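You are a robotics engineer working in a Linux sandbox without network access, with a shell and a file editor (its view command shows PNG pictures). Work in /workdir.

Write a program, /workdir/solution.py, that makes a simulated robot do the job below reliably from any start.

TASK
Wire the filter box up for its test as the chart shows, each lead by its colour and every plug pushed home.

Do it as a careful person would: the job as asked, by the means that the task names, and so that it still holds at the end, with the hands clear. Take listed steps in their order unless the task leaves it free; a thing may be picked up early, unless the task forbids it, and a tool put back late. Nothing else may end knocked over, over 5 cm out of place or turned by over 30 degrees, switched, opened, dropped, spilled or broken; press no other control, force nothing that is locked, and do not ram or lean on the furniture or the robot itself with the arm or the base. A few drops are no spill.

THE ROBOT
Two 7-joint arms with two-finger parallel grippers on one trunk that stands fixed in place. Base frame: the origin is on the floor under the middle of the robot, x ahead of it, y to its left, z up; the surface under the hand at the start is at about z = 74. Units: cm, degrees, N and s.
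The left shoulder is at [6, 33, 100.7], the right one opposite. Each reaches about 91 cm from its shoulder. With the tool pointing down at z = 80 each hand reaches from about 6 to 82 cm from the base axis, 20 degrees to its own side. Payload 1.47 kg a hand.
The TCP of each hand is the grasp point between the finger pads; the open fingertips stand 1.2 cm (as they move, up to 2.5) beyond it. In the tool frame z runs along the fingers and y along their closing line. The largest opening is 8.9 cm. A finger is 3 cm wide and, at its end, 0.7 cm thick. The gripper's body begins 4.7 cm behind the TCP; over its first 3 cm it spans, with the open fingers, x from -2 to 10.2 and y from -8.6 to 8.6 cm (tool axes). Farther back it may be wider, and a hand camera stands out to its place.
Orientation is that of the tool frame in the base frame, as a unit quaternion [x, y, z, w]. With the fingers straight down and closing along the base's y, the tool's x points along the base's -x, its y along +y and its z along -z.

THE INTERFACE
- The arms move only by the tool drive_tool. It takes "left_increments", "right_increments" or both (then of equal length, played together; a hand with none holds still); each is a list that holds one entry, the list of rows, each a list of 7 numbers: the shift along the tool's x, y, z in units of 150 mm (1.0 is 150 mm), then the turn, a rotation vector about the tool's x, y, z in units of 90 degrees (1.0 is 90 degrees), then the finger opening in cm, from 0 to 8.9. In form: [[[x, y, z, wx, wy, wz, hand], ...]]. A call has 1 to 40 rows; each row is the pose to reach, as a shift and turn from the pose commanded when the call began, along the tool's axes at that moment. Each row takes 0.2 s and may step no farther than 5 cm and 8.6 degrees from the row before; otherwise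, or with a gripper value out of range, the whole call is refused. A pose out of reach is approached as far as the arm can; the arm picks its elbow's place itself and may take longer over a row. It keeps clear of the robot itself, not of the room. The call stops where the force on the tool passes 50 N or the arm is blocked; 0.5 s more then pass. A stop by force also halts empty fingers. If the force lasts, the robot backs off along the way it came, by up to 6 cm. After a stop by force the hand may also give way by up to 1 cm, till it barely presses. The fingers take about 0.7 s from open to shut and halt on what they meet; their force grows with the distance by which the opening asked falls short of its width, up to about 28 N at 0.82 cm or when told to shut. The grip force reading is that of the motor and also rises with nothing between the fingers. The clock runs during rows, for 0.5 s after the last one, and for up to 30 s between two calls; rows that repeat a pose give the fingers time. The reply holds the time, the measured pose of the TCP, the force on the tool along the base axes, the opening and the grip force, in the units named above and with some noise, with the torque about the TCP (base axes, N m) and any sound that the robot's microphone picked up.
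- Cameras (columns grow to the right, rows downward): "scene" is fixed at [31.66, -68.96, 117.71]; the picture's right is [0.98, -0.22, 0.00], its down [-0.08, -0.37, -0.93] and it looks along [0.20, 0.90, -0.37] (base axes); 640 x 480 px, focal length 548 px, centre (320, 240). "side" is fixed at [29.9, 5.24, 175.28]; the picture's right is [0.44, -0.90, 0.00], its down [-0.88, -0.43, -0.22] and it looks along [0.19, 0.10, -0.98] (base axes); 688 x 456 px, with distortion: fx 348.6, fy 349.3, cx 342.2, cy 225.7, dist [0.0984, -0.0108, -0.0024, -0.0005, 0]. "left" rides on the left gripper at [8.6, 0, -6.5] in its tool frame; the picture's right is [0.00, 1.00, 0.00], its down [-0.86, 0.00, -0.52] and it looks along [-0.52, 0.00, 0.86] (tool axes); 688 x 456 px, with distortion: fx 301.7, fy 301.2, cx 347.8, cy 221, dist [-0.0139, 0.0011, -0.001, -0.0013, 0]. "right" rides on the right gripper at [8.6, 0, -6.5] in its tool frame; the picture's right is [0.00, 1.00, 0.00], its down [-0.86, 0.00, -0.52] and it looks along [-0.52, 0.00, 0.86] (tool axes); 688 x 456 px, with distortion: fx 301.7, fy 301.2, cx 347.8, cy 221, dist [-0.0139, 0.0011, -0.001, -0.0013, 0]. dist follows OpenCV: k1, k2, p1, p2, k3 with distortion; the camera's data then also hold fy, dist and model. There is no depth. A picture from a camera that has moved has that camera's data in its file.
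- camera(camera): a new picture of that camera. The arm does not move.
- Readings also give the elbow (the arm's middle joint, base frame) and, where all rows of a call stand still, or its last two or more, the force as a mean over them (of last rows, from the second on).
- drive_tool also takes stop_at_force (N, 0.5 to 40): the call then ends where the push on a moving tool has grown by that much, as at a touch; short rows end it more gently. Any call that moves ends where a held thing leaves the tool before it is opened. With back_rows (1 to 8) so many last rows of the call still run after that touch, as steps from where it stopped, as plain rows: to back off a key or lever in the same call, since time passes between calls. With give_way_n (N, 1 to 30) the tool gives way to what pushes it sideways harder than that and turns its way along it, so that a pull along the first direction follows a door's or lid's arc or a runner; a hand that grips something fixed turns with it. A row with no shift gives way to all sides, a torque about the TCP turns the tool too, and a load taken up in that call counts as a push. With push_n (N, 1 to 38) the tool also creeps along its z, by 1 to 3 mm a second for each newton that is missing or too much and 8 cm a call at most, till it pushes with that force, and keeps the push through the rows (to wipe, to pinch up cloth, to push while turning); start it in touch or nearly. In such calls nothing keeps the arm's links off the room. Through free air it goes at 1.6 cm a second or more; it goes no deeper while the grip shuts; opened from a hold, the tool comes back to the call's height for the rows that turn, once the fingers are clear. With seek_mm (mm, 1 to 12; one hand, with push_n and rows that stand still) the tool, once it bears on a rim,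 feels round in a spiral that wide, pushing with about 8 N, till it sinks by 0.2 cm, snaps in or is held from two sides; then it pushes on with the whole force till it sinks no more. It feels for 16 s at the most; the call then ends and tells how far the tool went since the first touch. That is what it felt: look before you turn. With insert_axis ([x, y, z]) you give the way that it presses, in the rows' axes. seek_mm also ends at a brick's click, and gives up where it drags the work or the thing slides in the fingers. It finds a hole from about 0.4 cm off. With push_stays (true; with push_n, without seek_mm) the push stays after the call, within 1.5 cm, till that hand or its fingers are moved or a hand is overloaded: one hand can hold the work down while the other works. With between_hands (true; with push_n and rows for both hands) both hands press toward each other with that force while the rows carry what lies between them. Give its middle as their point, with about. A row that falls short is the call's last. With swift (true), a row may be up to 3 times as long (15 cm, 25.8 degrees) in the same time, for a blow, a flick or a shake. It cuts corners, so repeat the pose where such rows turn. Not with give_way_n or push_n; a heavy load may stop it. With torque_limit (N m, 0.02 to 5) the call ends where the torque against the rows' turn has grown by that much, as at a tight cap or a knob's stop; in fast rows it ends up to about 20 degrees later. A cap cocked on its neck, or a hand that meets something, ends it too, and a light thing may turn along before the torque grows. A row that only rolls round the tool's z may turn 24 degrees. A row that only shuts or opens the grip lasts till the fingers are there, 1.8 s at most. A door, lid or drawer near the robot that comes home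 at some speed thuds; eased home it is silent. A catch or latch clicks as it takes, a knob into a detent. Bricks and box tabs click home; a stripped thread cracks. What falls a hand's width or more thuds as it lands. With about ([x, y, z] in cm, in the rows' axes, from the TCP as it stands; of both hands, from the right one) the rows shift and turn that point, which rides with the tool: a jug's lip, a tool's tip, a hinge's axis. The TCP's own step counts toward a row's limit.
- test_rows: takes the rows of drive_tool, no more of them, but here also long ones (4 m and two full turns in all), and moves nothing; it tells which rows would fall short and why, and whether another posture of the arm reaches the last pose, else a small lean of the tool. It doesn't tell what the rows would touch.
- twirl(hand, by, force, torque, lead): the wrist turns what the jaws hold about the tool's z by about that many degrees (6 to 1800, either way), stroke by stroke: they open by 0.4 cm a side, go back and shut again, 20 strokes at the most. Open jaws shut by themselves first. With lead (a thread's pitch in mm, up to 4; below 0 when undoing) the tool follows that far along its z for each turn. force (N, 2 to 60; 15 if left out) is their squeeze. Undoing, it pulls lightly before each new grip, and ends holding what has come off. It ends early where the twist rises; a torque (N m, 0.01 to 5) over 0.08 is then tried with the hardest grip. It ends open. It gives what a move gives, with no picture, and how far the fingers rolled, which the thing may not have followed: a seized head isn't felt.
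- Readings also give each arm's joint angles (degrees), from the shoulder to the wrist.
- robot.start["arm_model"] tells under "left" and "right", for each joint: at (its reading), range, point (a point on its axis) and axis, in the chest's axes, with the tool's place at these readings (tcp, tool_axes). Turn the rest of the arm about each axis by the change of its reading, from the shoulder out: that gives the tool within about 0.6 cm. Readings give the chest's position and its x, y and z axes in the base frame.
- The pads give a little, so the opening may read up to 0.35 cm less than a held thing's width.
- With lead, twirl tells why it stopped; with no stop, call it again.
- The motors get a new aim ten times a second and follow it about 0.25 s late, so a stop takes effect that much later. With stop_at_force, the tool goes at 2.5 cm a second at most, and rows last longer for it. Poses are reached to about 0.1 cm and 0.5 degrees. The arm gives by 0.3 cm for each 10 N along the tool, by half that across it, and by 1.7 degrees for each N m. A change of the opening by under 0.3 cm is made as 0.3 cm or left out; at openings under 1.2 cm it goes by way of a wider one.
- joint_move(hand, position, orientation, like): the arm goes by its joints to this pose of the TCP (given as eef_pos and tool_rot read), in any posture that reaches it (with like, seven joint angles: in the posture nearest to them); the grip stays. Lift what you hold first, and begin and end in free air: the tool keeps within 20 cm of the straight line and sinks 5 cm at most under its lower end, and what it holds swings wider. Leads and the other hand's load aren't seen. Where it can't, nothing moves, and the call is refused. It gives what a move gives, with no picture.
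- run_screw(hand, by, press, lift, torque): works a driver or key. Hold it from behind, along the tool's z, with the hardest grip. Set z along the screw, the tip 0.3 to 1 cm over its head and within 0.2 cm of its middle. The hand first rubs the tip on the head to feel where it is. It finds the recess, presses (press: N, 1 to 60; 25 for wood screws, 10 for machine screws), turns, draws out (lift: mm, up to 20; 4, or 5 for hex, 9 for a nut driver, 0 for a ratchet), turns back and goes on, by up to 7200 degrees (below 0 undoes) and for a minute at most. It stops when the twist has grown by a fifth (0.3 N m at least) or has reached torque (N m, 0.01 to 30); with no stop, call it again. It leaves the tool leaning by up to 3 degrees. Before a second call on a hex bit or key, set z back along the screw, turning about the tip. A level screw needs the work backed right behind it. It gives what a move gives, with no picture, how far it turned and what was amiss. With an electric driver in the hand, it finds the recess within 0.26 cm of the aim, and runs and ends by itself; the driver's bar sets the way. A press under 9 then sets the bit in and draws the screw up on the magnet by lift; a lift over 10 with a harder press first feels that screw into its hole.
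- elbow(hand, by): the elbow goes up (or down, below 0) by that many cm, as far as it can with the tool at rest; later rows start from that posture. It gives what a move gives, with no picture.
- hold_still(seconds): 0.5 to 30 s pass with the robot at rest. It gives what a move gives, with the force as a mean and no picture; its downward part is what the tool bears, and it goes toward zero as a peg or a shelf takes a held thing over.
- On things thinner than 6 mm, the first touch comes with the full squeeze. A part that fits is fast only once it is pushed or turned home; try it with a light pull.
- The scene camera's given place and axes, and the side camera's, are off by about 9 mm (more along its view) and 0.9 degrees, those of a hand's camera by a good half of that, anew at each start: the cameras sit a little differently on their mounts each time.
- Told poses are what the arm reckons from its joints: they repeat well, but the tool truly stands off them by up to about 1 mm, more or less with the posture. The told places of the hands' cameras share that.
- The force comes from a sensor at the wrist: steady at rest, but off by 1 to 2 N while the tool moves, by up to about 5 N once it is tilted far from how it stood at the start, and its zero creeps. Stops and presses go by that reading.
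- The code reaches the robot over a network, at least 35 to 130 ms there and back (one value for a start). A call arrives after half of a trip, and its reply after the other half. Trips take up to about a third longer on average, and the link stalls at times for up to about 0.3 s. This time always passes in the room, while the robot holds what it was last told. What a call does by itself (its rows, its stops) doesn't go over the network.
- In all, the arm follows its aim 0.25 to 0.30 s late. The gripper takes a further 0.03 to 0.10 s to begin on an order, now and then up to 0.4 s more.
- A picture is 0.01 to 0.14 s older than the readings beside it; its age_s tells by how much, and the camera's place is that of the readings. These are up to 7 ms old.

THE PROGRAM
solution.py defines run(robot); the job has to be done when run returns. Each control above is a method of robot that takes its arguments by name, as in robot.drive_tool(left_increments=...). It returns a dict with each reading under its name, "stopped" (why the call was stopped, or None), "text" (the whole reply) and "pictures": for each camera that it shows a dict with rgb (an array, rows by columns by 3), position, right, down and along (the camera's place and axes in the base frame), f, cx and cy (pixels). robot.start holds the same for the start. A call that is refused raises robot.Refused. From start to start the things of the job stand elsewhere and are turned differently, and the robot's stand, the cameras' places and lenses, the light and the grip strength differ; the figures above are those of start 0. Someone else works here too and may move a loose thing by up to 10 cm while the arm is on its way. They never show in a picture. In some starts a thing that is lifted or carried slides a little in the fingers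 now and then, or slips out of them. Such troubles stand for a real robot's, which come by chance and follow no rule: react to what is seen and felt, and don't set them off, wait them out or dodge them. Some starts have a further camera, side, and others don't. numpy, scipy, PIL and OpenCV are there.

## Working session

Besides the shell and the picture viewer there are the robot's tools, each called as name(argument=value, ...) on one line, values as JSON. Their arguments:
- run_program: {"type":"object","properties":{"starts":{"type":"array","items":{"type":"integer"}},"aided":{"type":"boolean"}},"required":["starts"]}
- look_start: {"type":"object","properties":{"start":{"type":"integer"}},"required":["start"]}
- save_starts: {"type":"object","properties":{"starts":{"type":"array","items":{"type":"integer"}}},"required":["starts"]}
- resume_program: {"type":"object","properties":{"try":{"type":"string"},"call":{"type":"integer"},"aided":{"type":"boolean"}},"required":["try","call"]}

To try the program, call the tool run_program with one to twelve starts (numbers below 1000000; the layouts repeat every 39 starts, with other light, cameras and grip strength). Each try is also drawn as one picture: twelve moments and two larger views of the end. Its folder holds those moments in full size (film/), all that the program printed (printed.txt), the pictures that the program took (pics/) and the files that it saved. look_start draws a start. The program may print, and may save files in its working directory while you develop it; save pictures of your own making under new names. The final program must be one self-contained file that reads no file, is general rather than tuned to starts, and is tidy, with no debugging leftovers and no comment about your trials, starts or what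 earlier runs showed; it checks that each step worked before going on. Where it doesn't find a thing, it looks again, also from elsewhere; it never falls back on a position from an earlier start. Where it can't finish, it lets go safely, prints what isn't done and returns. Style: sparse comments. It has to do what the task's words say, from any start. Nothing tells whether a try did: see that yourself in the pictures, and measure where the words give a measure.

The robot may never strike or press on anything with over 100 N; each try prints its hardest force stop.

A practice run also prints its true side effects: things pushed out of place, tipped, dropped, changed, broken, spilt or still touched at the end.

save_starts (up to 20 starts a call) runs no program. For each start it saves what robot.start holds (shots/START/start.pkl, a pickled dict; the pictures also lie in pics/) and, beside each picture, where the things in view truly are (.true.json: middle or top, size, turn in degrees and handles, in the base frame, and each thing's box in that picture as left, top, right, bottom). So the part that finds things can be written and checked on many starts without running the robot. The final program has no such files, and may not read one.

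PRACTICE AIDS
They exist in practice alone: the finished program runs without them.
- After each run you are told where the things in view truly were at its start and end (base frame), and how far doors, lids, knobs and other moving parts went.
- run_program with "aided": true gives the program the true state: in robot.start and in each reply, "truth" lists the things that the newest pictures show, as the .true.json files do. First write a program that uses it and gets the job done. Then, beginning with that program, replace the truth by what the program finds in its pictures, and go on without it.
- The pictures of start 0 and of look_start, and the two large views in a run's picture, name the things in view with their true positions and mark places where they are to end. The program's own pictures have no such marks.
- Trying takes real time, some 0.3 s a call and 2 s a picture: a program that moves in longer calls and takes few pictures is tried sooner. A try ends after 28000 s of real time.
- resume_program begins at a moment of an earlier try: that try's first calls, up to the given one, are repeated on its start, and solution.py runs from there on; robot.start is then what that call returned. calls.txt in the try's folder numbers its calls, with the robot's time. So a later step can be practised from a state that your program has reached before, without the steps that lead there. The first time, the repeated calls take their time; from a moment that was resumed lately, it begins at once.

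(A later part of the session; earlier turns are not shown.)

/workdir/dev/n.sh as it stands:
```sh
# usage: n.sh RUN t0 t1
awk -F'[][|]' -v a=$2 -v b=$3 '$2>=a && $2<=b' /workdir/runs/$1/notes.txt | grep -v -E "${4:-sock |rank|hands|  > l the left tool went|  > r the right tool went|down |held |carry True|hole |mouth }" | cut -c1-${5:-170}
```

View /workdir/runs/018_start19/film.png

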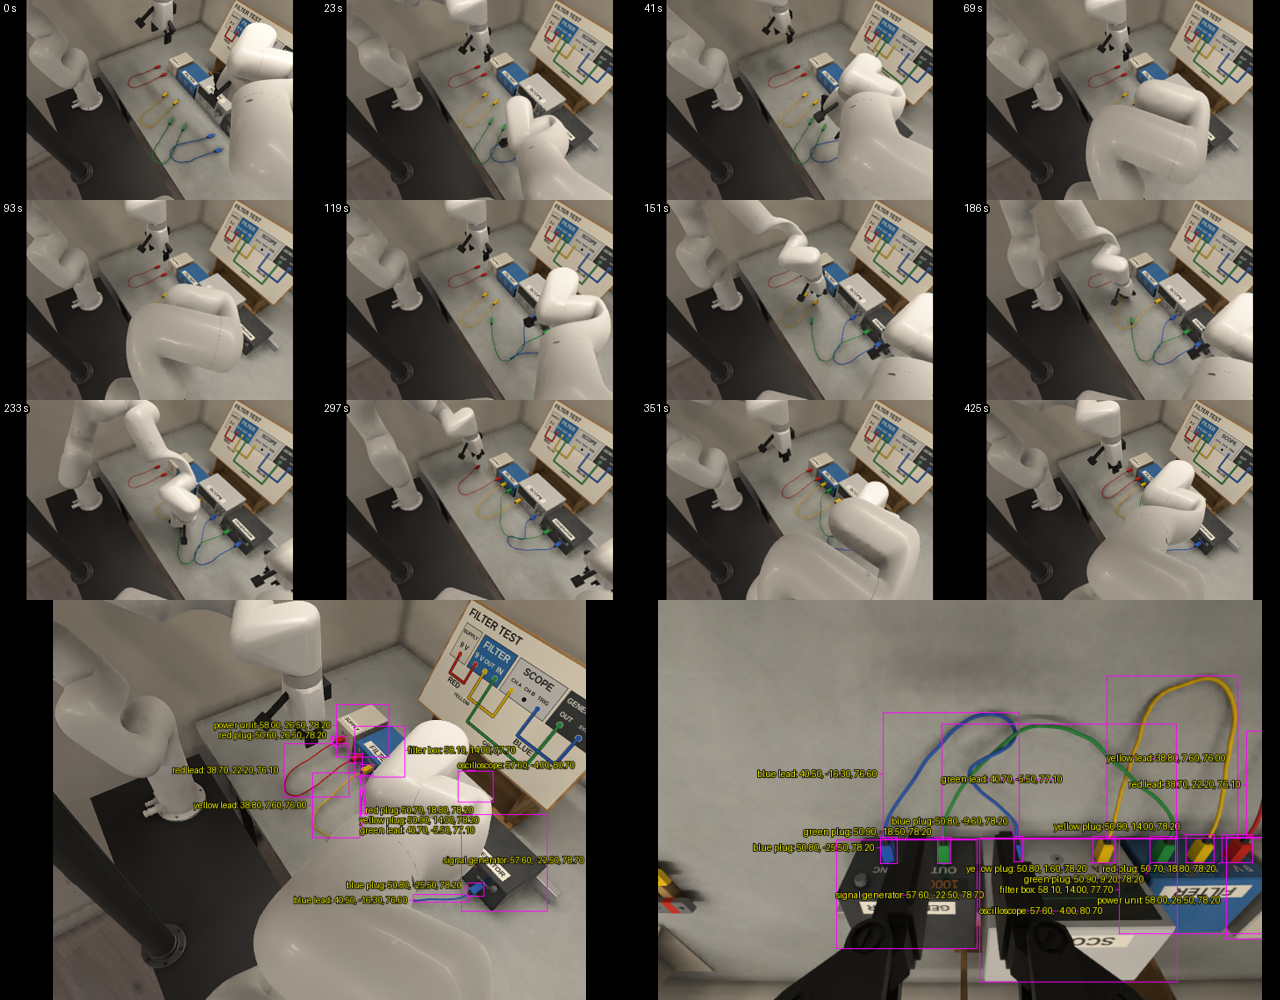

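run_program(starts=[391,393,394,395,397,398,402,403,405,417], aided=true)

```text
start 391: the program ran to its end; ended at 453 s after 283 calls; force stops 0; side effects: none; picture: runs/019_start391/film.png
truly, at the start (base frame, cm): red lead middle [44.2, 27.0, 74.3]; red plug middle [56.5, 30.2, 74.7], turned -92.0 degrees; red plug middle [56.2, 23.0, 74.7], turned -92.0 degrees; yellow lead middle [43.5, 17.0, 74.3]; yellow plug middle [56.1, 19.5, 74.7], turned -95.0 degrees; yellow plug middle [55.5, 12.3, 74.7], turned -95.0 degrees; green lead middle [36.0, -3.0, 74.3]; green plug middle [45.7, 5.6, 74.7], turned -64.0 degrees; green plug middle [48.7, -0.9, 74.7], turned -67.0 degrees; blue lead middle [37.2, -12.5, 74.4]; blue plug middle [49.8, -15.5, 74.7], turned -120.0 degrees; blue plug middle [46.1, -21.7, 74.7], turned -120.0 degrees; signal generator middle [67.5, -17.5, 78.7], turned -90.0 degrees; oscilloscope middle [67.6, 1.0, 80.7], turned -90.0 degrees; power unit middle [68.0, 31.5, 78.2], turned -90.0 degrees; filter box middle [68.0, 19.0, 77.7], turned -90.0 degrees
truly, at the end (base frame, cm): red lead middle [48.7, 27.2, 76.2]; red plug middle [60.6, 31.4, 78.2], turned -90.0 degrees; red plug middle [60.7, 23.8, 78.2], turned -90.0 degrees; yellow lead middle [48.9, 13.0, 76.0]; yellow plug middle [60.9, 19.0, 78.2], turned -90.0 degrees; yellow plug middle [60.8, 6.6, 78.2], turned -90.0 degrees; green lead middle [50.7, 0.3, 76.5]; green plug middle [60.9, 14.2, 78.2], turned -90.0 degrees; green plug middle [60.9, -13.5, 78.2], turned -90.0 degrees; blue lead middle [49.1, -12.4, 76.0]; blue plug middle [60.8, -4.6, 78.2], turned -90.0 degrees; blue plug middle [60.9, -20.5, 78.2], turned -90.0 degrees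; signal generator middle [67.6, -17.5, 78.7], turned -90.0 degrees; filter box middle [68.1, 19.0, 77.7], turned -90.0 degrees; oscilloscope middle [67.6, 1.0, 80.7], turned -90.0 degrees; power unit middle [68.0, 31.5, 78.2], turned -90.0 degrees
END {'==': 8, 'drag ': 1, 'press gap': 7, 'regrip': 1, 'seek': 3}

start 393: the program ran to its end; ended at 463 s after 266 calls; force stops 0; side effects: none; picture: runs/019_start393/film.png
truly, at the start (base frame, cm): red lead middle [32.2, 21.9, 74.3]; red plug middle [44.4, 18.5, 74.7], turned -122.0 degrees; red plug middle [40.6, 12.4, 74.7], turned -122.0 degrees; yellow lead middle [33.7, -6.3, 74.3]; yellow plug middle [45.0, -0.3, 74.7], turned -77.0 degrees; yellow plug middle [46.6, -7.3, 74.7], turned -77.0 degrees; green lead middle [31.2, -16.5, 74.3]; green plug middle [44.1, -14.9, 74.7], turned -99.0 degrees; green plug middle [42.7, -22.0, 74.7], turned -101.0 degrees; blue lead middle [30.4, -30.0, 74.3]; blue plug middle [43.1, -27.5, 74.7], turned -95.0 degrees; blue plug middle [42.4, -34.7, 74.7], turned -95.0 degrees; signal generator middle [56.7, -33.5, 78.7], turned -91.0 degrees; oscilloscope middle [57.5, -14.0, 80.7], turned -90.0 degrees; filter box middle [58.0, 4.0, 77.7], turned -90.0 degrees; power unit middle [57.2, 18.5, 78.2], turned -79.0 degrees
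truly, at the end (base frame, cm): red lead middle [38.5, 11.5, 76.1]; red plug middle [49.9, 17.1, 78.2], turned -79.0 degrees; red plug middle [50.7, 8.8, 78.2], turned -90.0 degrees; yellow lead middle [38.9, -2.4, 76.0]; yellow plug middle [50.9, 4.0, 78.2], turned -90.0 degrees; yellow plug middle [50.8, -8.4, 78.2], turned -90.0 degrees; green lead middle [40.8, -14.8, 76.5]; green plug middle [50.9, -0.8, 78.2], turned -90.0 degrees; green plug middle [50.7, -29.1, 78.2], turned -93.0 degrees; blue lead middle [38.8, -27.6, 76.0]; blue plug middle [50.8, -19.6, 78.2], turned -90.0 degrees; blue plug middle [50.4, -36.1, 78.2], turned -92.0 degrees; signal generator middle [57.3, -33.5, 78.7], turned -93.0 degrees; filter box middle [58.1, 4.0, 77.7], turned -90.0 degrees; oscilloscope middle [57.6, -14.0, 80.7], turned -90.0 degrees; power unit middle [57.2, 18.5, 78.2], turned -79.0 degrees
END {'==': 8, 'drag ': 1, 'TRUTH moved': 1, 'press gap': 7, 'regrip': 1, 'seek': 2}

start 394: the program ran to its end; ended at 473 s after 271 calls; force stops 0; side effects: none; picture: runs/019_start394/film.png
truly, at the start (base frame, cm): red lead middle [25.5, 11.8, 74.4]; red plug middle [38.5, 11.1, 74.7], turned -110.0 degrees; red plug middle [35.4, 4.5, 74.7], turned -106.0 degrees; yellow lead middle [33.5, 5.7, 74.3]; yellow plug middle [46.4, 6.8, 74.7], turned -101.0 degrees; yellow plug middle [45.0, -0.3, 74.7], turned -101.0 degrees; green lead middle [29.0, -12.4, 74.3]; green plug middle [39.9, -5.4, 74.7], turned -74.0 degrees; green plug middle [41.9, -12.3, 74.7], turned -74.0 degrees; blue lead middle [26.8, -22.6, 74.3]; blue plug middle [39.7, -21.3, 74.7], turned -101.0 degrees; blue plug middle [38.3, -28.4, 74.7], turned -101.0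 degrees; oscilloscope middle [57.5, -9.0, 80.7], turned -90.0 degrees; signal generator middle [57.5, -27.5, 78.7], turned -90.0 degrees; power unit middle [58.0, 21.5, 78.2], turned -90.0 degrees; filter box middle [58.0, 9.0, 77.7], turned -90.0 degrees
truly, at the end (base frame, cm): red lead middle [42.7, 23.8, 76.2]; red plug middle [50.6, 21.5, 78.2], turned -90.0 degrees; red plug middle [50.7, 13.8, 78.2], turned -91.0 degrees; yellow lead middle [38.9, 2.9, 76.0]; yellow plug middle [50.9, 9.0, 78.2], turned -90.0 degrees; yellow plug middle [50.9, -3.4, 78.2], turned -90.0 degrees; green lead middle [40.7, -9.6, 76.5]; green plug middle [50.9, 4.2, 78.2], turned -90.0 degrees; green plug middle [50.9, -23.4, 78.2], turned -90.0 degrees; blue lead middle [39.1, -22.4, 76.0]; blue plug middle [50.9, -14.6, 78.2], turned -90.0 degrees; blue plug middle [50.8, -30.4, 78.2], turned -90.0 degrees; signal generator middle [57.6, -27.5, 78.7], turned -90.0 degrees; filter box middle [58.1, 9.0, 77.7], turned -90.0 degrees; oscilloscope middle [57.6, -9.0, 80.7], turned -90.0 degrees; power unit middle [58.0, 21.5, 78.2], turned -90.0 degrees
END {'==': 8, 'drag ': 1, 'press gap': 7, 'regrip': 1, 'swing': 1, 'seek': 2}

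start 395: the program ran to its end; ended at 462 s after 279 calls; force stops 0; side effects: none; picture: runs/019_start395/film.png
truly, at the start (base frame, cm): red lead middle [40.4, 12.9, 74.3]; red plug middle [51.2, 19.5, 74.7], turned -75.0 degrees; red plug middle [53.0, 12.6, 74.7], turned -75.0 degrees; yellow lead middle [41.9, -11.1, 74.4]; yellow plug middle [50.5, -2.0, 74.7], turned -64.0 degrees; yellow plug middle [54.9, -8.0, 74.7], turned -62.0 degrees; green lead middle [34.4, -13.0, 74.3]; green plug middle [46.9, -10.7, 74.7], turned -95.0 degrees; green plug middle [46.6, -17.7, 74.7], turned -94.0 degrees; blue lead middle [37.0, -26.1, 74.3]; blue plug middle [49.7, -24.1, 74.7], turned -97.0 degrees; blue plug middle [48.9, -31.2, 74.7], turned -97.0 degrees; power unit middle [67.6, 17.1, 78.2], turned -90.0 degrees; filter box middle [68.0, 4.0, 77.7], turned -90.0 degrees; oscilloscope middle [67.5, -14.0, 80.7], turned -90.0 degrees; signal generator middle [67.5, -32.5, 78.7], turned -90.0 degrees
truly, at the end (base frame, cm): red lead middle [48.5, 12.5, 76.2]; red plug middle [60.2, 17.1, 78.3], turned -90.0 degrees; red plug middle [60.7, 8.8, 78.2], turned -90.0 degrees; yellow lead middle [48.9, -2.5, 76.0]; yellow plug middle [60.9, 4.0, 78.2], turned -90.0 degrees; yellow plug middle [60.9, -8.4, 78.2], turned -90.0 degrees; green lead middle [50.7, -14.8, 76.5]; green plug middle [60.9, -0.8, 78.2], turned -90.0 degrees; green plug middle [60.9, -28.5, 78.2], turned -90.0 degrees; blue lead middle [49.1, -27.4, 76.0]; blue plug middle [60.9, -19.6, 78.2], turned -90.0 degrees; blue plug middle [60.9, -35.5, 78.2], turned -90.0 degrees; signal generator middle [67.6, -32.5, 78.7], turned -90.0 degrees; filter box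 middle [68.1, 4.0, 77.7], turned -90.0 degrees; power unit middle [67.6, 17.1, 78.2], turned -90.0 degrees; oscilloscope middle [67.6, -14.0, 80.7], turned -90.0 degrees
END {'==': 8, 'drag ': 1, 'press gap': 7, 'regrip': 1, 'seek': 2}

start 397: the program ran to its end; ended at 489 s after 272 calls; force stops 0; side effects: none; picture: runs/019_start397/film.png
truly, at the start (base frame, cm): red lead middle [35.3, 20.3, 74.3]; red plug middle [48.0, 20.0, 74.7], turned -108.0 degrees; red plug middle [45.8, 13.1, 74.7], turned -108.0 degrees; yellow lead middle [34.9, 6.8, 74.3]; yellow plug middle [47.5, 4.2, 74.7], turned -118.0 degrees; yellow plug middle [44.1, -2.2, 74.7], turned -118.0 degrees; green lead middle [33.7, -14.0, 74.4]; green plug middle [44.9, -8.0, 74.7], turned -78.0 degrees; green plug middle [46.6, -14.9, 74.7], turned -78.0 degrees; blue lead middle [30.7, -18.4, 74.4]; blue plug middle [43.6, -22.0, 74.7], turned -119.0 degrees; blue plug middle [39.0, -27.5, 74.7], turned -119.0 degrees; signal generator middle [62.5, -27.5, 78.7], turned -90.0 degrees; oscilloscope middle [62.5, -9.0, 80.7], turned -90.0 degrees; filter box middle [63.0, 9.0, 77.7], turned -90.0 degrees; power unit middle [63.0, 21.5, 78.2], turned -90.0 degrees
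truly, at the end (base frame, cm): red lead middle [43.7, 17.3, 76.1]; red plug middle [55.6, 21.5, 78.2], turned -90.0 degrees; red plug middle [55.7, 13.8, 78.2], turned -90.0 degrees; yellow lead middle [43.9, 2.6, 76.0]; yellow plug middle [55.9, 9.0, 78.2], turned -90.0 degrees; yellow plug middle [55.9, -3.4, 78.2], turned -90.0 degrees; green lead middle [45.7, -9.7, 76.5]; green plug middle [55.9, 4.2, 78.2], turned -90.0 degrees; green plug middle [55.9, -23.5, 78.2], turned -91.0 degrees; blue lead middle [44.1, -22.3, 76.0]; blue plug middle [55.9, -14.6, 78.2], turned -90.0 degrees; blue plug middle [55.8, -30.5, 78.2], turned -90.0 degrees; signal generator middle [62.6, -27.5, 78.7], turned -90.0 degrees; filter box middle [63.1, 9.0, 77.7], turned -90.0 degrees; oscilloscope middle [62.6, -9.0, 80.7], turned -90.0 degrees; power unit middle [63.0, 21.5, 78.2], turned -90.0 degrees
END {'==': 8, 'drag ': 1, 'press gap': 7, 'regrip': 1, 'lost box': 1, 'BOX MOVED': 1, 'seek': 3}

start 398: the program ran to its end; ended at 413 s after 242 calls; force stops 0; side effects: none; picture: runs/019_start398/film.png
truly, at the start (base frame, cm): red lead middle [33.8, 11.8, 74.4]; red plug middle [46.1, 16.9, 74.7], turned -80.0 degrees; red plug middle [45.4, 10.3, 74.7], turned -76.0 degrees; yellow lead middle [38.5, 2.3, 74.4]; yellow plug middle [51.3, 0.6, 74.7], turned -114.0 degrees; yellow plug middle [48.4, -6.0, 74.7], turned -115.0 degrees; green lead middle [37.8, -19.3, 74.3]; green plug middle [50.7, -18.5, 74.7], turned -103.0 degrees; green plug middle [49.1, -25.5, 74.7], turned -103.0 degrees; blue lead middle [32.5, -38.5, 74.3]; blue plug middle [44.0, -32.6, 74.7], turned -79.0 degrees; blue plug middle [45.4, -39.7, 74.7], turned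 -79.0 degrees; oscilloscope middle [62.5, -14.0, 80.7], turned -90.0 degrees; signal generator middle [62.5, -32.5, 78.7], turned -90.0 degrees; power unit middle [62.0, 17.4, 78.2], turned -87.0 degrees; filter box middle [63.0, 4.0, 77.7], turned -90.0 degrees
truly, at the end (base frame, cm): red lead middle [43.6, 10.5, 76.1]; red plug middle [54.6, 17.0, 78.2], turned -87.0 degrees; red plug middle [55.7, 8.8, 78.2], turned -90.0 degrees; yellow lead middle [44.2, -0.2, 76.1]; yellow plug middle [55.9, 4.0, 78.2], turned -90.0 degrees; yellow plug middle [55.9, -8.4, 78.2], turned -90.0 degrees; green lead middle [45.8, -14.6, 76.2]; green plug middle [55.9, -0.8, 78.2], turned -90.0 degrees; green plug middle [55.9, -28.4, 78.2], turned -91.0 degrees; blue lead middle [44.0, -27.6, 76.1]; blue plug middle [55.8, -19.6, 78.2], turned -90.0 degrees; blue plug middle [55.8, -35.5, 78.2], turned -90.0 degrees; signal generator middle [62.6, -32.5, 78.7], turned -90.0 degrees; filter box middle [63.1, 4.0, 77.7], turned -90.0 degrees; power unit middle [62.0, 17.3, 78.2], turned -87.0 degrees; oscilloscope middle [62.6, -14.0, 80.7], turned -90.0 degrees
END {'==': 8, 'press gap': 7, 'seek': 1}

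start 402: the program ran to its end; ended at 587 s after 415 calls; force stops 0; side effects: none; picture: runs/019_start402/film.png
truly, at the start (base frame, cm): red lead middle [41.0, 15.0, 74.3]; red plug middle [53.5, 16.9, 74.7], turned -98.0 degrees; red plug middle [52.5, 9.7, 74.7], turned -98.0 degrees; yellow lead middle [43.2, -4.1, 74.3]; yellow plug middle [55.6, -0.7, 74.7], turned -91.0 degrees; yellow plug middle [55.5, -7.9, 74.7], turned -91.0 degrees; green lead middle [43.4, -19.6, 74.3]; green plug middle [54.5, -13.1, 74.7], turned -75.0 degrees; green plug middle [56.3, -20.1, 74.7], turned -81.0 degrees; blue lead middle [41.3, -26.5, 74.4]; blue plug middle [54.1, -27.8, 74.7], turned -106.0 degrees; blue plug middle [52.1, -32.2, 74.7], turned -102.0 degrees; power unit middle [68.0, 16.5, 78.2], turned -90.0 degrees
truly, at the end (base frame, cm): red lead middle [48.7, 12.4, 76.2]; red plug middle [60.6, 16.5, 78.3], turned -90.0 degrees; red plug middle [60.6, 9.0, 78.2], turned -91.0 degrees; yellow lead middle [48.2, 0.1, 76.0]; yellow plug middle [60.8, 4.3, 78.2], turned -91.0 degrees; yellow plug middle [59.5, -6.9, 78.2], turned -98.0 degrees; green lead middle [48.6, -9.5, 75.3]; green plug middle [60.7, -0.5, 78.2], turned -91.0 degrees; green plug middle [58.2, -23.4, 74.8], turned -130.0 degrees; blue lead middle [53.2, -11.2, 79.3]; blue plug middle [57.7, -17.9, 78.2], turned -99.0 degrees; blue plug middle [57.5, -21.5, 79.7], turned 165.0 degrees; power unit middle [68.0, 16.5, 78.2], turned -90.0 degrees; signal generator middle [58.4, -29.0, 79.4], turned 163.0 degrees; filter box middle [68.0, 4.1, 77.7], turned -91.0 degrees; oscilloscope middle [65.4, -13.4, 80.7], turned -98.0 degrees
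Not plugged in: generator OUT
END {'==': 16, 'drag ': 3, 'left the tool': 3, 'TRUTH moved': 5, 'regrip': 2, 'lost box': 25, 'BOX MOVED': 1, 'seek': 2}

start 403: the program ran to its end; ended at 456 s after 261 calls; force stops 0; side effects: none; picture: runs/019_start403/film.png
truly, at the start (base frame, cm): red lead middle [29.0, 27.6, 74.3]; red plug middle [41.4, 25.3, 74.7], turned -117.0 degrees; red plug middle [38.1, 18.9, 74.7], turned -117.0 degrees; yellow lead middle [32.1, 6.8, 74.3]; yellow plug middle [44.6, 9.8, 74.7], turned -93.0 degrees; yellow plug middle [44.3, 2.6, 74.7], turned -93.0 degrees; green lead middle [32.7, -5.5, 74.4]; green plug middle [45.3, -2.7, 74.7], turned -94.0 degrees; green plug middle [44.8, -9.9, 74.7], turned -94.0 degrees; blue lead middle [32.5, -11.4, 74.3]; blue plug middle [44.3, -6.2, 74.7], turned -84.0 degrees; blue plug middle [45.2, -13.4, 74.7], turned -84.0 degrees; power unit middle [56.1, 27.5, 78.2], turned -87.0 degrees; filter box middle [58.0, 14.0, 77.7], turned -90.0 degrees; oscilloscope middle [57.5, -4.0, 80.7], turned -90.0 degrees; signal generator middle [57.5, -22.5, 78.7], turned -90.0 degrees
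truly, at the end (base frame, cm): red lead middle [37.9, 21.5, 76.1]; red plug middle [48.7, 27.1, 78.2], turned -87.0 degrees; red plug middle [50.7, 18.8, 78.2], turned -90.0 degrees; yellow lead middle [38.9, 7.7, 75.9]; yellow plug middle [50.9, 14.0, 78.2], turned -90.0 degrees; yellow plug middle [50.9, 1.6, 78.2], turned -90.0 degrees; green lead middle [40.8, -4.8, 76.1]; green plug middle [50.9, 9.2, 78.2], turned -90.0 degrees; green plug middle [50.9, -18.5, 78.2], turned -90.0 degrees; blue lead middle [39.1, -17.6, 76.1]; blue plug middle [50.9, -9.6, 78.2], turned -90.0 degrees; blue plug middle [50.9, -25.5, 78.2], turned -90.0 degrees; power unit middle [56.1, 27.5, 78.2], turned -87.0 degrees; signal generator middle [57.6, -22.5, 78.7], turned -90.0 degrees; filter box middle [58.1, 14.0, 77.7], turned -90.0 degrees; oscilloscope middle [57.6, -4.0, 80.7], turned -90.0 degrees
END {'==': 8, 'drag ': 1, 'press gap': 7, 'regrip': 1}

start 405: the program ran to its end; ended at 450 s after 282 calls; force stops 0; side effects: none; picture: runs/019_start405/film.png
truly, at the start (base frame, cm): red lead middle [35.1, 9.4, 74.4]; red plug middle [42.5, 19.5, 74.7], turned -57.0 degrees; red plug middle [47.2, 13.8, 74.7], turned -53.0 degrees; yellow lead middle [34.1, 2.3, 74.4]; yellow plug middle [47.1, 1.0, 74.7], turned -111.0 degrees; yellow plug middle [44.2, -5.6, 74.7], turned -113.0 degrees; green lead middle [26.0, -13.4, 74.3]; green plug middle [38.4, -9.6, 74.7], turned -89.0 degrees; green plug middle [38.5, -16.8, 74.7], turned -89.0 degrees; blue lead middle [32.8, -30.5, 74.3]; blue plug middle [45.2, -34.1, 74.7], turned -122.0 degrees; blue plug middle [41.3, -40.2, 74.7], turned -122.0 degrees; filter box middle [58.0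, 4.0, 77.7], turned -90.0 degrees; power unit middle [58.0, 16.5, 78.2], turned -90.0 degrees; oscilloscope middle [57.5, -14.0, 80.7], turned -90.0 degrees; signal generator middle [57.1, -33.2, 78.7], turned -93.0 degrees
truly, at the end (base frame, cm): red lead middle [39.3, 9.7, 76.4]; red plug middle [50.5, 16.5, 78.3], turned -90.0 degrees; red plug middle [50.7, 8.8, 78.2], turned -90.0 degrees; yellow lead middle [38.9, -1.2, 76.0]; yellow plug middle [50.9, 4.0, 78.2], turned -90.0 degrees; yellow plug middle [50.8, -8.4, 78.2], turned -90.0 degrees; green lead middle [40.7, -14.7, 76.4]; green plug middle [50.9, -0.8, 78.2], turned -90.0 degrees; green plug middle [50.7, -28.9, 78.2], turned -92.0 degrees; blue lead middle [38.9, -27.6, 75.9]; blue plug middle [50.8, -19.6, 78.2], turned -90.0 degrees; blue plug middle [50.5, -35.9, 78.2], turned -92.0 degrees; signal generator middle [57.3, -33.2, 78.7], turned -92.0 degrees; filter box middle [58.1, 4.0, 77.7], turned -90.0 degrees; oscilloscope middle [57.6, -14.0, 80.7], turned -90.0 degrees; power unit middle [58.0, 16.5, 78.2], turned -90.0 degrees
END {'==': 8, 'drag ': 1, 'press gap': 7, 'regrip': 2, 'seek': 3}

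start 417: the program ran to its end; ended at 450 s after 262 calls; force stops 0; side effects: none; picture: runs/019_start417/film.png
truly, at the start (base frame, cm): red lead middle [30.7, 27.6, 74.3]; red plug middle [43.1, 30.6, 74.7], turned -93.0 degrees; red plug middle [42.7, 23.4, 74.7], turned -93.0 degrees; yellow lead middle [32.8, 1.6, 74.4]; yellow plug middle [44.4, 7.1, 74.7], turned -82.0 degrees; yellow plug middle [45.7, 0.0, 74.7], turned -85.0 degrees; green lead middle [30.9, -3.1, 74.4]; green plug middle [43.2, -5.8, 74.7], turned -117.0 degrees; green plug middle [40.4, -12.0, 74.7], turned -117.0 degrees; blue lead middle [33.7, -19.7, 74.3]; blue plug middle [46.2, -16.6, 74.7], turned -92.0 degrees; blue plug middle [45.9, -23.8, 74.7], turned -92.0 degrees; signal generator middle [57.5, -22.5, 78.7], turned -90.0 degrees; oscilloscope middle [57.5, -4.0, 80.7], turned -90.0 degrees; filter box middle [58.0, 14.0, 77.7], turned -90.0 degrees; power unit middle [55.2, 27.7, 78.2], turned -82.0 degrees
truly, at the end (base frame, cm): red lead middle [37.5, 21.3, 76.1]; red plug middle [47.9, 26.6, 78.2], turned -82.0 degrees; red plug middle [50.7, 18.8, 78.2], turned -90.0 degrees; yellow lead middle [38.9, 7.6, 76.0]; yellow plug middle [50.9, 14.0, 78.2], turned -90.0 degrees; yellow plug middle [50.9, 1.6, 78.2], turned -90.0 degrees; green lead middle [40.9, -4.4, 76.1]; green plug middle [50.9, 9.2, 78.2], turned -90.0 degrees; green plug middle [50.9, -18.5, 78.2], turned -90.0 degrees; blue lead middle [39.1, -17.4, 75.9]; blue plug middle [50.8, -9.6, 78.2], turned -90.0 degrees; blue plug middle [50.9, -25.5, 78.2], turned -90.0 degrees; power unit middle [55.3, 27.7, 78.2], turned -82.0 degrees; signal generator middle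 [57.6, -22.5, 78.7], turned -90.0 degrees; filter box middle [58.1, 14.0, 77.7], turned -90.0 degrees; oscilloscope middle [57.6, -4.0, 80.7], turned -90.0 degrees
END {'==': 9, 'drag ': 1, 'press gap': 7, 'seek': 2}
```

```bash
cd /workdir; grep -c "hover None" runs/01[3-9]*/notes.txt | grep -v ":0"; grep -h "pressed" runs/018*/notes.txt | cut -c1-80 | awk '{print $3,$4,$5,$6}' | sort | uniq -c | sort -k2 | awk '{printf "%s; ", $0}' | cut -c1-1500
```

```text
      1 [ 0.01 -0.01 0.;       1 [ 0.01 0. -0.02];       1 [ 0.01 0.03 -0.02];       1 [ 0.02 -0.01 0.01];       1 [ 0.02 0.01 -0.02];       1 [ 0.03 -0.01 -0.03];       1 [ 0.03 -0.01 0.01];       1 [ 0.03 -0.01 0.02];       1 [ 0.03 -0.01 0.03];       1 [ 0.03 -0.02 0.;       1 [ 0.03 -0.02 0.01];       1 [ 0.03 -0.02 0.04];       1 [ 0.03 0. -0.01];       1 [ 0.03 0.01 -0.01];       1 [ 0.03 0.01 -0.04];       1 [ 0.04 -0.01 -0.01];       1 [ 0.04 -0.01 0.03];       1 [ 0.04 -0.02 0.01];       1 [ 0.04 -0.03 -0.01];       1 [ 0.04 -0.04 0.01];       1 [ 0.04 -0.06 -0.01];       1 [ 0.04 0. -0.01];       1 [ 0.04 0.02 -0.02];       1 [ 0.05 -0.05 0.02];       1 [ 0.07 0.01 -0.03];       1 [ 0.09 0.06 -0.02];       1 [ 0.22 0.02 -0.03];       1 [0.02 0. 0.01] [-2.7;       1 [0.02 0.01 0. ];       1 [0.02 0.01 0.01] [-2.5;       1 [0.02 0.01 0.03] [-2.1;       1 [0.02 0.02 0.03] [-1.1;       1 [0.02 0.03 0. ];       1 [0.03 0. 0.01] [-2.3;       1 [0.03 0. 0.02] [-0.7;       1 [0.03 0. 0.02] [-1.8;       1 [0.03 0. 0.03] [-1.1;       1 [0.03 0.01 0.01] [-3.2;       1 [0.03 0.01 0.02] [-1.5;       2 [0.03 0.02 0. ];       1 [0.03 0.02 0.01] [-0.5;       1 [0.04 0. 0.01] [-4.5;       1 [0.04 0. 0.02] [-1.;       1 [0.04 0. 0.04] [-2.1;       1 [0.04 0.01 0.01] [-1.5;       1 [0.04 0.01 0.02] [-2.7;       1 [0.04 0.01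 0.03] [-1.7;       1 [0.04 0.01 0.03] [-3.1;       1 [0.04 0.02 0.02] [-3.1;       1 [0.04 0.03 0.03] [-2.6;       1 [0.05 0. 0.02] [-5.;       1 [0.05 0.01 0.02] 
```

```bash
cd /workdir; bash dev/n.sh 019_start402 0 330 'rank|hands|  > l the left tool went|  > r the right tool went|carry True' | cut -c1-190 | head -150
```

```text
[1|0] found scope [ 62.5 -14.3  78.2] 0
[1|0] found filter [62.4  3.7 78.2] 0
[1|0] found generator [ 61.4 -33.3  78.2] -4
[1|0] found supply [62.3 16.2 78.2] 0
[4|0] travel left [48.  5. 96.] as is 4.8 best 0.1 [  12.23    2.41   23.95  117.86   -8.68   52.15 -139.03]
[26|9] travel right [ 50. -28.  88.] as is 2.1 best 0.1 [  89.39  -49.18  -72.66  127.78  -43.72   64.98 -147.35]
[33|12] cal 72 [0.23 0.53 1.2 ] {'left': array([-0.07, -0.23, -1.24, -0.19,  0.22, -0.44]), 'right': array([ 0.57, -0.35, -0.42, -0.02, -0.26,  0.17])} 74.05889875376427 
[33|12] box scope [ 61.97 -13.96  78.26] 0.0 err [0.02 0.04] 0.0
[33|12] box filter [61.97  4.01 78.26] 0.0 err [-0.03  0.01] 0.0
[33|12] box generator [ 60.73 -32.96  78.26] -3.8 err [0.07 0.15] 0.2
[33|12] box supply [61.97 16.54 78.26] 0.5 err [-0.03  0.04] 0.5
[33|12] travel left [47. 29. 96.] as is 0.8 best 0.6 [  19.92  -14.48  -12.93  133.99   -5.69   55.5  -159.7 ]
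[40|13] chart {('generator', 'SYNC'): 'blue', ('generator', 'OUT'): 'green', ('scope', 'TRIG'): 'blue', ('scope', 'CH A'): 'yellow', ('filter', 'IN'): 'green', ('filter',
[43|14] loose y(57,-1,0) g(58,-20,8) g(56,-13,16) b(55,-28,-15) b(53,-32,-12)
[46|15] loose y(57,-1,0) y(57,-8,0) g(58,-20,8) g(56,-13,16) b(55,-28,-15) b(53,-32,-12)
[49|16] loose r(55,17,-6) r(54,10,-6) y(57,-1,-2) y(57,-8,0) g(58,-20,8) g(56,-13,16) b(55,-28,-15) b(53,-32,-12)
[51|17] loose r(55,17,-6) r(54,10,-6) y(57,-1,-2) y(57,-8,-1) g(56,-13,15) g(58,-20,8) b(55,-28,-15) b(53,-32,-12)
[51|17] cross [ 35.2 -21.6] blue 1.00 101 green 0.00 115
[51|17] cross [ 42.9 -23.6] blue 0.98 62 green 0.00 75
[51|17] crossed ('scope', 'TRIG') ('generator', 'OUT') False
[51|17] == ('scope', 'TRIG') blue [ 55.3 -28.1  74.8] -16 right ('scope', 'TRIG')
[57|18] loose r(55,17,-6) r(54,10,-6) y(57,-1,-2) y(57,-8,-1) g(56,-13,15) g(58,-20,8) b(55,-28,-15) b(53,-32,-12)
[57|18] hover [ 55.34 -28.09  74.76] y-15 p0.0 m0.92 err [0.07 0.06 0.06] 0 tilt 90
[57|18] grip c0.0 turn 0 open 2.8 behind 1.9 clean 1 firm 1
[62|18] down [0.02 0.05 0.01] [ 0.1 -0.1 -0.1]
[63|19] shut w1.40 [-1.83  0.05  2.95] [ 55.36 -28.    74.68] y-15 p-1.6 m0.86 err [ 0.1   0.04 -0.02] 0 tilt 90
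[71|20] held [-0.01 -0.05 -0.02] [ 56.97 -19.6   78.28] y0 p0.0 m0.89 err [ 0.07 -0.   -0.02] 0 tilt 91
[71|20] hole -0.06 -0.03 score 0.95
[75|20] mouth True 0.38 [-1.02 -0.03 -0.05] [-2.4 -0.7 -1.6]
[79|20] push 1.62 [ 0.22 -0.02 -0.08] [ 1.2 -1.  -1.1] heard: snap
[83|21] sock ('scope', 'TRIG') True m0.89 gap 0.06 aside -0.02
[83|21] loose r(54,10,-7) r(55,17,-6) y(57,-1,0) y(57,-8,0) g(56,-13,15) g(58,-20,9) b(53,-33,-21)
[83|21] == ('generator', 'SYNC') blue [ 53.4 -32.7  74.8] -21 right ('generator', 'SYNC')
[87|22] loose r(54,10,-7) r(55,17,-6) y(57,-1,0) y(57,-8,0) g(56,-13,15) g(58,-20,9) b(53,-33,-19)
[87|22] hover [ 53.47 -32.66  74.76] y-19 p0.0 m0.92 err [0.12 0.1  0.06] 0 tilt 90
[87|22] grip c0.0 turn 0 open 2.8 behind 1.9 clean 1 firm 1
[92|22] down [ 0.03  0.02 -0.05] [ 0.3 -0.1  0.1]
[93|23] shut w1.40 [-1.83  0.02  2.94] [ 53.52 -32.61  74.65] y-19 p-1.1 m0.86 err [ 0.09  0.03 -0.05] 0 tilt 90
[99|24] held [-0.02 -0.   -0.07] [ 55.49 -35.65  78.31] y-4 p0.8 m0.86 err [0.09 0.04 0.01] 0 tilt 91
[99|24] hole -0.16 -0.04 score 0.95
[104|24] mouth True 0.36 [-1.04 -0.03 -0.06] [-2.5 -0.9 -0.9]
[107|24] push 1.66 [ 0.26 -0.09 -0.08] [-2.  -0.9 -0.5] heard: snap
[112|25] sock ('generator', 'SYNC') True m0.86 gap 0.08 aside -0.03
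[112|25] sock ('scope', 'TRIG') True m0.90 gap 0.04 aside -0.02
[112|25] loose r(54,10,-7) r(55,17,-6) y(57,-8,0) y(57,-1,0) g(56,-13,16) g(58,-20,10)
[112|25] == ('generator', 'OUT') green [ 57.5 -19.8  74.8] 10 right ('generator', 'OUT')
[115|26] loose r(54,10,-7) r(55,17,-6) y(57,-8,0) y(57,-1,0) g(58,-20,9) g(56,-13,15)
[115|26] hover [ 57.53 -19.79  74.76] y9 p0.0 m0.90 err [0.06 0.12 0.06] 0 tilt 90
[123|28] solid [ 57.64 -19.85  74.53] y8 p-1.5 m0.88 err [ 0.16  0.04 -0.17] 0 tilt 90
[123|28] grip c2.8 turn 0 open 2.8 behind 1.9 clean 0 firm 0
[128|28] down [-0.02  0.05  0.01] [0.3 0.4 0.2]
[134|28] drag [-1.4 -7.9  0. ] 0.2 0 [ 0.3  1.5 -0.1]
[137|28] NOT YET ('generator', 'OUT')
[139|28] == ('scope', 'CH A') yellow [56.7 -7.8 74.8] 0 right ('scope', 'CH A')
[142|28] NOT YET ('scope', 'CH A')
[144|28] TRUTH lead blue lead [-1.8 11.8  3.2]
[144|28] TRUTH moved oscilloscope [-2.2  0.6  0. ] -90.0 -98.0
[144|28] TRUTH moved signal generator [-8.5  2.6  0.7] -94.0 -163.0
[144|29] lost box generator ['OUT'] None
[144|29] sock ('generator', 'OUT') False m0.00 gap 0.00 aside 0.00
[144|29] sock ('scope', 'TRIG') True m0.72 gap 2.98 aside -1.74
[144|29] sock ('scope', 'CH A') False m0.00 gap 0.00 aside 0.00
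[144|29] loose r(55,17,-7) r(54,10,-7) y(57,-8,0) y(57,-1,0) g(56,-13,13)
[144|29] == ('filter', 'IN') green [ 55.8 -12.9  74.8] 14 right ('filter', 'IN')
[144|29] travel left [47. 33. 96.] as is 1.6 best 1.5 [  12.76  -14.9   -11.92  134.46   -4.87   55.32 -166.29]
[147|29] travel right [ 53. -13.  85.] as is 2.2 best 1.3 [  28.48   -1.33   -5.27  124.25   -3.72   42.31 -168.34]
[151|30] loose r(55,17,-7) r(54,10,-7) y(57,-8,0) y(57,-1,0) g(56,-13,14)
[151|30] hover [ 55.73 -12.8   74.76] y14 p0.0 m0.91 err [ 0.07 -0.03  0.06] 0 tilt 90
[151|30] grip c0.0 turn 0 open 2.8 behind 1.9 clean 1 firm 1
[156|30] down [ 0.   -0.02 -0.04] [0.3 0.  0.1]
[157|31] shut w1.40 [-1.32 -0.41  4.59] [ 55.77 -13.22  72.93] y15 p-17.6 m0.17 err [-0.   -0.45 -1.77] 0 tilt 90
[160|31] drag [2.8 1.  0. ] 2.2 0 [-0.2  0.1 -0.3]
[163|32] regrip 2.0 0.0 [ 58.56 -11.76  74.76] y15 p0.0 m0.93 err [0.1  0.   0.06] 0 tilt 90
[166|33] shut w1.44 [-1.86 -0.03  3.02] [ 58.64 -11.85  74.74] y14 p-0.6 m0.91 err [0.09 0.04 0.04] 0 tilt 90
[175|34] held [0.01 0.04 0.03] [56.91 -0.67 78.15] y0 p-1.0 m0.89 err [0.11 0.03 0.05] 0 tilt 90
[175|34] hole -0.04 0.28 score 0.96
[179|34] mouth True 0.31 [-1.09  0.03 -0.07] [-2.6  0.2 -1.8]
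[183|34] push 1.47 [ 0.07  0.02 -0.04] [-4.   0.3 -0.6] heard: snap
[188|35] sock ('scope', 'TRIG') True m0.77 gap 2.86 aside -1.70
[188|35] sock ('filter', 'IN') True m0.85 gap 0.02 aside -0.06
[188|35] loose r(55,17,-7) r(54,10,-6) y(57,-8,-2) y(57,-1,1)
[188|35] == ('filter', '9V') red [54.   9.6 74.8] -7 left ('filter', '9V')
[192|35] travel left [52. 10. 85.] as is 1.5 best 0.1 [   5.78   -1.24   22.8   123.79   -7.27   43.62 -153.62]
[196|36] loose r(54,10,-7) r(55,17,-7) y(57,-8,-2) y(57,-1,1)
[196|36] hover [53.92  9.53 74.76] y-7 p0.0 m0.93 err [0.03 0.03 0.06] 0 tilt 90
[196|36] grip c0.0 turn 0 open 2.8 behind 1.9 clean 1 firm 1
[201|36] down [-0.03  0.06  0.04] [ 0.1 -0.1  0.2]
[202|37] shut w1.40 [-1.84 -0.    2.91] [53.88  9.57 74.74] y-8 p-1.7 m0.87 err [-0.02  0.06  0.04] 0 tilt 90
[208|38] held [-0.01  0.01 -0.03] [57.12  9.18 78.24] y0 p0.2 m0.87 err [0.02 0.08 0.14] 0 tilt 92
[208|38] hole 0.10 -0.00 score 0.91
[212|38] mouth True 0.29 [-0.71 -0.03 -0.02] [-4.4  0.3  0.4]
[216|38] push 1.05 [ 0.05 -0.02  0.05] [-3.   1.   1.1] heard: snap
[221|39] lost box scope ['CH A', 'CH B'] [ 59.79 -12.42  78.26]
[221|39] BOX MOVED
[221|39] box scope [ 59.8  -12.43  78.26] -7.9 err [-0.1  0.2] 0.1
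[221|39] sock ('filter', '9V') True m0.90 gap -0.02 aside -0.06
[221|39] loose r(55,17,-3) y(57,-8,-1) y(57,-1,-2)
[221|39] == ('supply', '9V') red [55.  16.9 74.8] -4 left ('supply', '9V')
[224|40] loose r(55,17,-5) y(57,-8,-1) y(57,-1,-2)
[224|40] hover [55.   16.77 74.76] y-5 p0.0 m0.93 err [ 0.   -0.01  0.06] 0 tilt 90
[224|40] grip c0.0 turn 0 open 2.8 behind 1.9 clean 1 firm 1
[229|40] down [-0.   -0.09  0.05] [ 0.  -0.2  0.2]
[230|41] shut w1.40 [-1.87  0.04  2.81] [55.   16.72 74.83] y-5 p-1.0 m0.84 err [0.   0.06 0.03] 0 tilt 91
[235|42] held [-0.01 -0.02 -0.02] [56.93 16.48 78.32] y0 p0.7 m0.85 err [-0.07 -0.02  0.12] 0 tilt 92
[235|42] hole -0.11 -0.00 score 0.91
[240|42] mouth False 0.25 [-0.75 -0.02 -0.03] [-0.9 -0.1  0.4]
[245|42] seek 1.16 [ 0.16 -0.05  0.16] [-0.9  0.  -0.1] heard: snap
[250|43] sock ('filter', 'IN') True m0.82 gap 0.05 aside 0.04
[250|43] sock ('supply', '9V') True m0.82 gap -0.16 aside 0.02
[250|43] loose y(57,-8,-1) y(57,-1,-1)
[250|43] == ('filter', 'OUT') yellow [56.8 -0.7 74.8] -2 left ('filter', 'OUT')
[250|43] travel right [ 46. -35.  96.] as is 1.2 best 0.1 [  45.34  -21.75  -43.47  134.73  -18.92   57.82 -157.02]
[256|44] loose y(57,-1,-1) y(57,-8,-1)
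[256|44] hover [56.76 -0.68 74.76] y-1 p0.0 m0.92 err [-0.04  0.04  0.06] 0 tilt 90
[256|44] travel right [ 46. -43.  96.] as is 1.1 best 0.0 [  56.33  -31.21  -61.8   131.65  -31.67   62.66 -158.36]
[265|46] solid [56.81 -0.67 74.55] y0 p-2.2 m0.91 err [ 0.01  0.05 -0.15] 0 tilt 90
[265|46] grip c2.8 turn 0 open 2.0 behind 6.3 clean 1 firm 0
[270|46] down [ 0.04 -0.02  0.06] [0.1 0.  0.1]
[274|46] drag [0.8 4.4 0. ] 0.2 0 [ 0.1 -0.2  0.3]
[276|47] regrip 6.3 -0.1 [57.59  4.04 74.76] y1 p0.0 m0.94 err [ 0.09 -0.    0.06] 0 tilt 90
[281|48] shut w1.40 [-1.73 -0.01  2.99] [57.49  4.   74.73] y1 p-1.2 m0.85 err [-0.    0.06  0.03] 0 tilt 90
[286|49] held [-0.01 -0.03 -0.05] [57.08  4.24 78.25] y0 p-0.3 m0.85 err [-0.02  0.04  0.05] 0 tilt 91
[286|49] hole -0.03 0.01 score 0.97
[290|49] mouth True 0.29 [-1.11 -0.09 -0.07] [-3.4 -0.2  0.5]
[294|49] push 1.35 [-0.05 -0.05  0.  ] [-2.5  0.2  0.6] heard: snap
[298|50] sock ('scope', 'TRIG') True m0.87 gap 0.07 aside 0.08
[298|50] sock ('filter', 'OUT') True m0.88 gap 0.03 aside -0.07
[298|50] sock ('supply', '9V') True m0.85 gap -0.15 aside -0.04
[298|50] loose y(57,-8,-9)
[298|50] == ('scope', 'CH A') yellow [56.7 -8.1 74.8] -9 right ('scope', 'CH A')
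[298|50] travel left [46. 28. 96.] as is 0.8 best 0.6 [  10.67  -14.95   -2.96  134.79   -2.77   55.42 -160.73]
[304|51] loose y(57,-8,-7)
[304|51] hover [56.78 -8.05 74.76] y-7 p0.0 m0.93 err [0.09 0.03 0.06] 0 tilt 90
[304|51] grip c0.0 turn 0 open 2.8 behind 1.9 clean 1 firm 1
[309|51] down [-0.08  0.06 -0.11] [0.2 0.2 0.2]
[311|52] shut w1.40 [-1.89 -0.    2.72] [56.69 -7.99 74.8 ] y-7 p-1.3 m0.76 err [-0.11  0.04  0.1 ] 0 tilt 90
[316|53] held [-0.   -0.01 -0.01] [55.61 -6.19 78.24] y-7 p-0.3 m0.77 err [-0.09  0.05  0.14] 0 tilt 91
[316|53] hole 0.14 -0.06 score 0.96
[320|53] mouth False 0.2 [-1.2  -0.01 -0.04] [-0.2  0.2  0.4]
[324|53] seek 1.59 [ 0.19 -0.    0.2 ] [-1.3  0.   0.1] heard: snap
[329|54] sock ('scope', 'TRIG') True m0.82 gap 0.01 aside -0.05
[329|54] sock ('scope', 'CH A') True m0.88 gap -0.20 aside -0.09
[329|54] sock ('filter', 'OUT') True m0.86 gap -0.09 aside -0.13
[329|54] sock ('filter', '9V') True m0.90 gap -0.24 aside -0.14
[329|54] sock ('supply', '9V') True m0.86 gap -0.29 aside -0.12
[329|54] loose 
```

View /workdir/runs/019_start402/film.png

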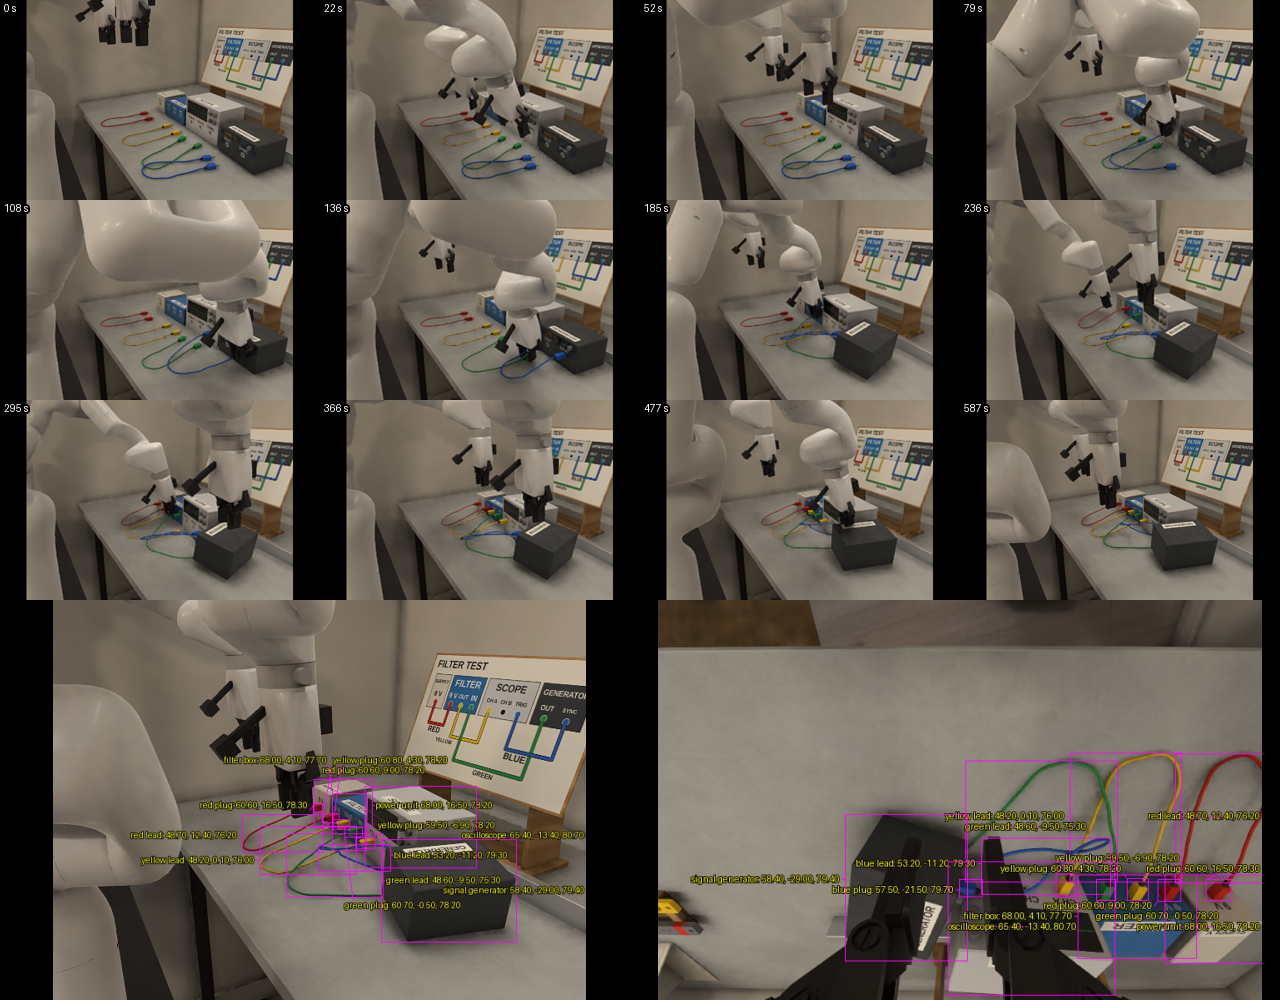

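```bash
cd /workdir; awk '{print substr($0,1,230)}' runs/019_start402/calls.txt | sed -n '60,85p'; python - <<'E'
import cv2,numpy as np,glob
fs=sorted(glob.glob('/workdir/runs/019_start402/pics/*.png'))
print([f.split('/')[-1] for f in fs][28:38])
E
ls runs/019_start402 runs/019_start402/film
```

```text
60 73.1 s drive_tool
61 75.5 s drive_tool
62 79.1 s drive_tool
63 80.3 s drive_tool
64 81.6 s drive_tool
65 83.8 s drive_tool
66 83.9 s camera
67 87.3 s drive_tool
68 87.3 s camera
69 88.7 s drive_tool
70 92.1 s drive_tool
71 93.4 s drive_tool
72 93.5 s camera
73 99.3 s drive_tool
74 99.4 s camera
75 101.5 s drive_tool
76 104.0 s drive_tool
77 107.5 s drive_tool
78 108.7 s drive_tool
79 110.1 s drive_tool
80 112.1 s drive_tool
81 112.2 s camera
82 115.5 s drive_tool
83 115.5 s camera
84 118.0 s drive_tool
85 118.1 s camera
['090_right.png', '098_right.png', '101_right.png', '103_right.png', '107_right.png', '122_right.png', '126_right.png', '131_right.png', '136_right.png', '139_right.png']
runs/019_start402:
calls.txt
film
film.png
log.pkl
map28.png
map46.png
notes.txt
pics
printed.txt
solution.py

runs/019_start402/film:
00_0s.png
01_22s.png
02_52s.png
03_79s.png
04_108s.png
05_136s.png
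06_185s.png
07_236s.png
08_295s.png
09_366s.png
10_477s.png
11_587s.png
```

```bash
cd /workdir; sed -n '84,100p' runs/019_start402/calls.txt; python - <<'E'
import cv2,numpy as np,glob
d='/workdir/runs/019_start402/'
ims=[cv2.imread(d+'pics/'+n) for n in ('083_right.png','085_right.png','087_right.png','098_right.png') ]
print([i is None for i in ims])
fs=sorted(glob.glob(d+'pics/*_right.png')); print([f[-13:] for f in fs][10:24])
E
```

```text
84 118.0 s drive_tool
85 118.1 s camera
86 119.5 s drive_tool
87 121.6 s drive_tool
88 121.7 s camera
89 123.6 s drive_tool
90 124.9 s drive_tool
91 128.3 s drive_tool
92 129.8 s drive_tool
93 134.0 s drive_tool
94 134.8 s drive_tool
95 136.1 s drive_tool
96 137.5 s drive_tool
97 139.7 s drive_tool
98 142.3 s drive_tool
99 144.2 s drive_tool
100 144.3 s camera
[True, True, False, False]
['054_right.png', '063_right.png', '068_right.png', '071_right.png', '079_right.png', '082_right.png', '087_right.png', '090_right.png', '098_right.png', '101_right.png', '103_right.png', '107_right.png', '122_right.png', '126_right.png'][ WARN:0@0.009] global loadsave.cpp:275 findDecoder imread_('/workdir/runs/019_start402/pics/083_right.png'): can't open/read file: check file path/integrity
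[ WARN:0@0.009] global loadsave.cpp:275 findDecoder imread_('/workdir/runs/019_start402/pics/085_right.png'): can't open/read file: check file path/integrity
```

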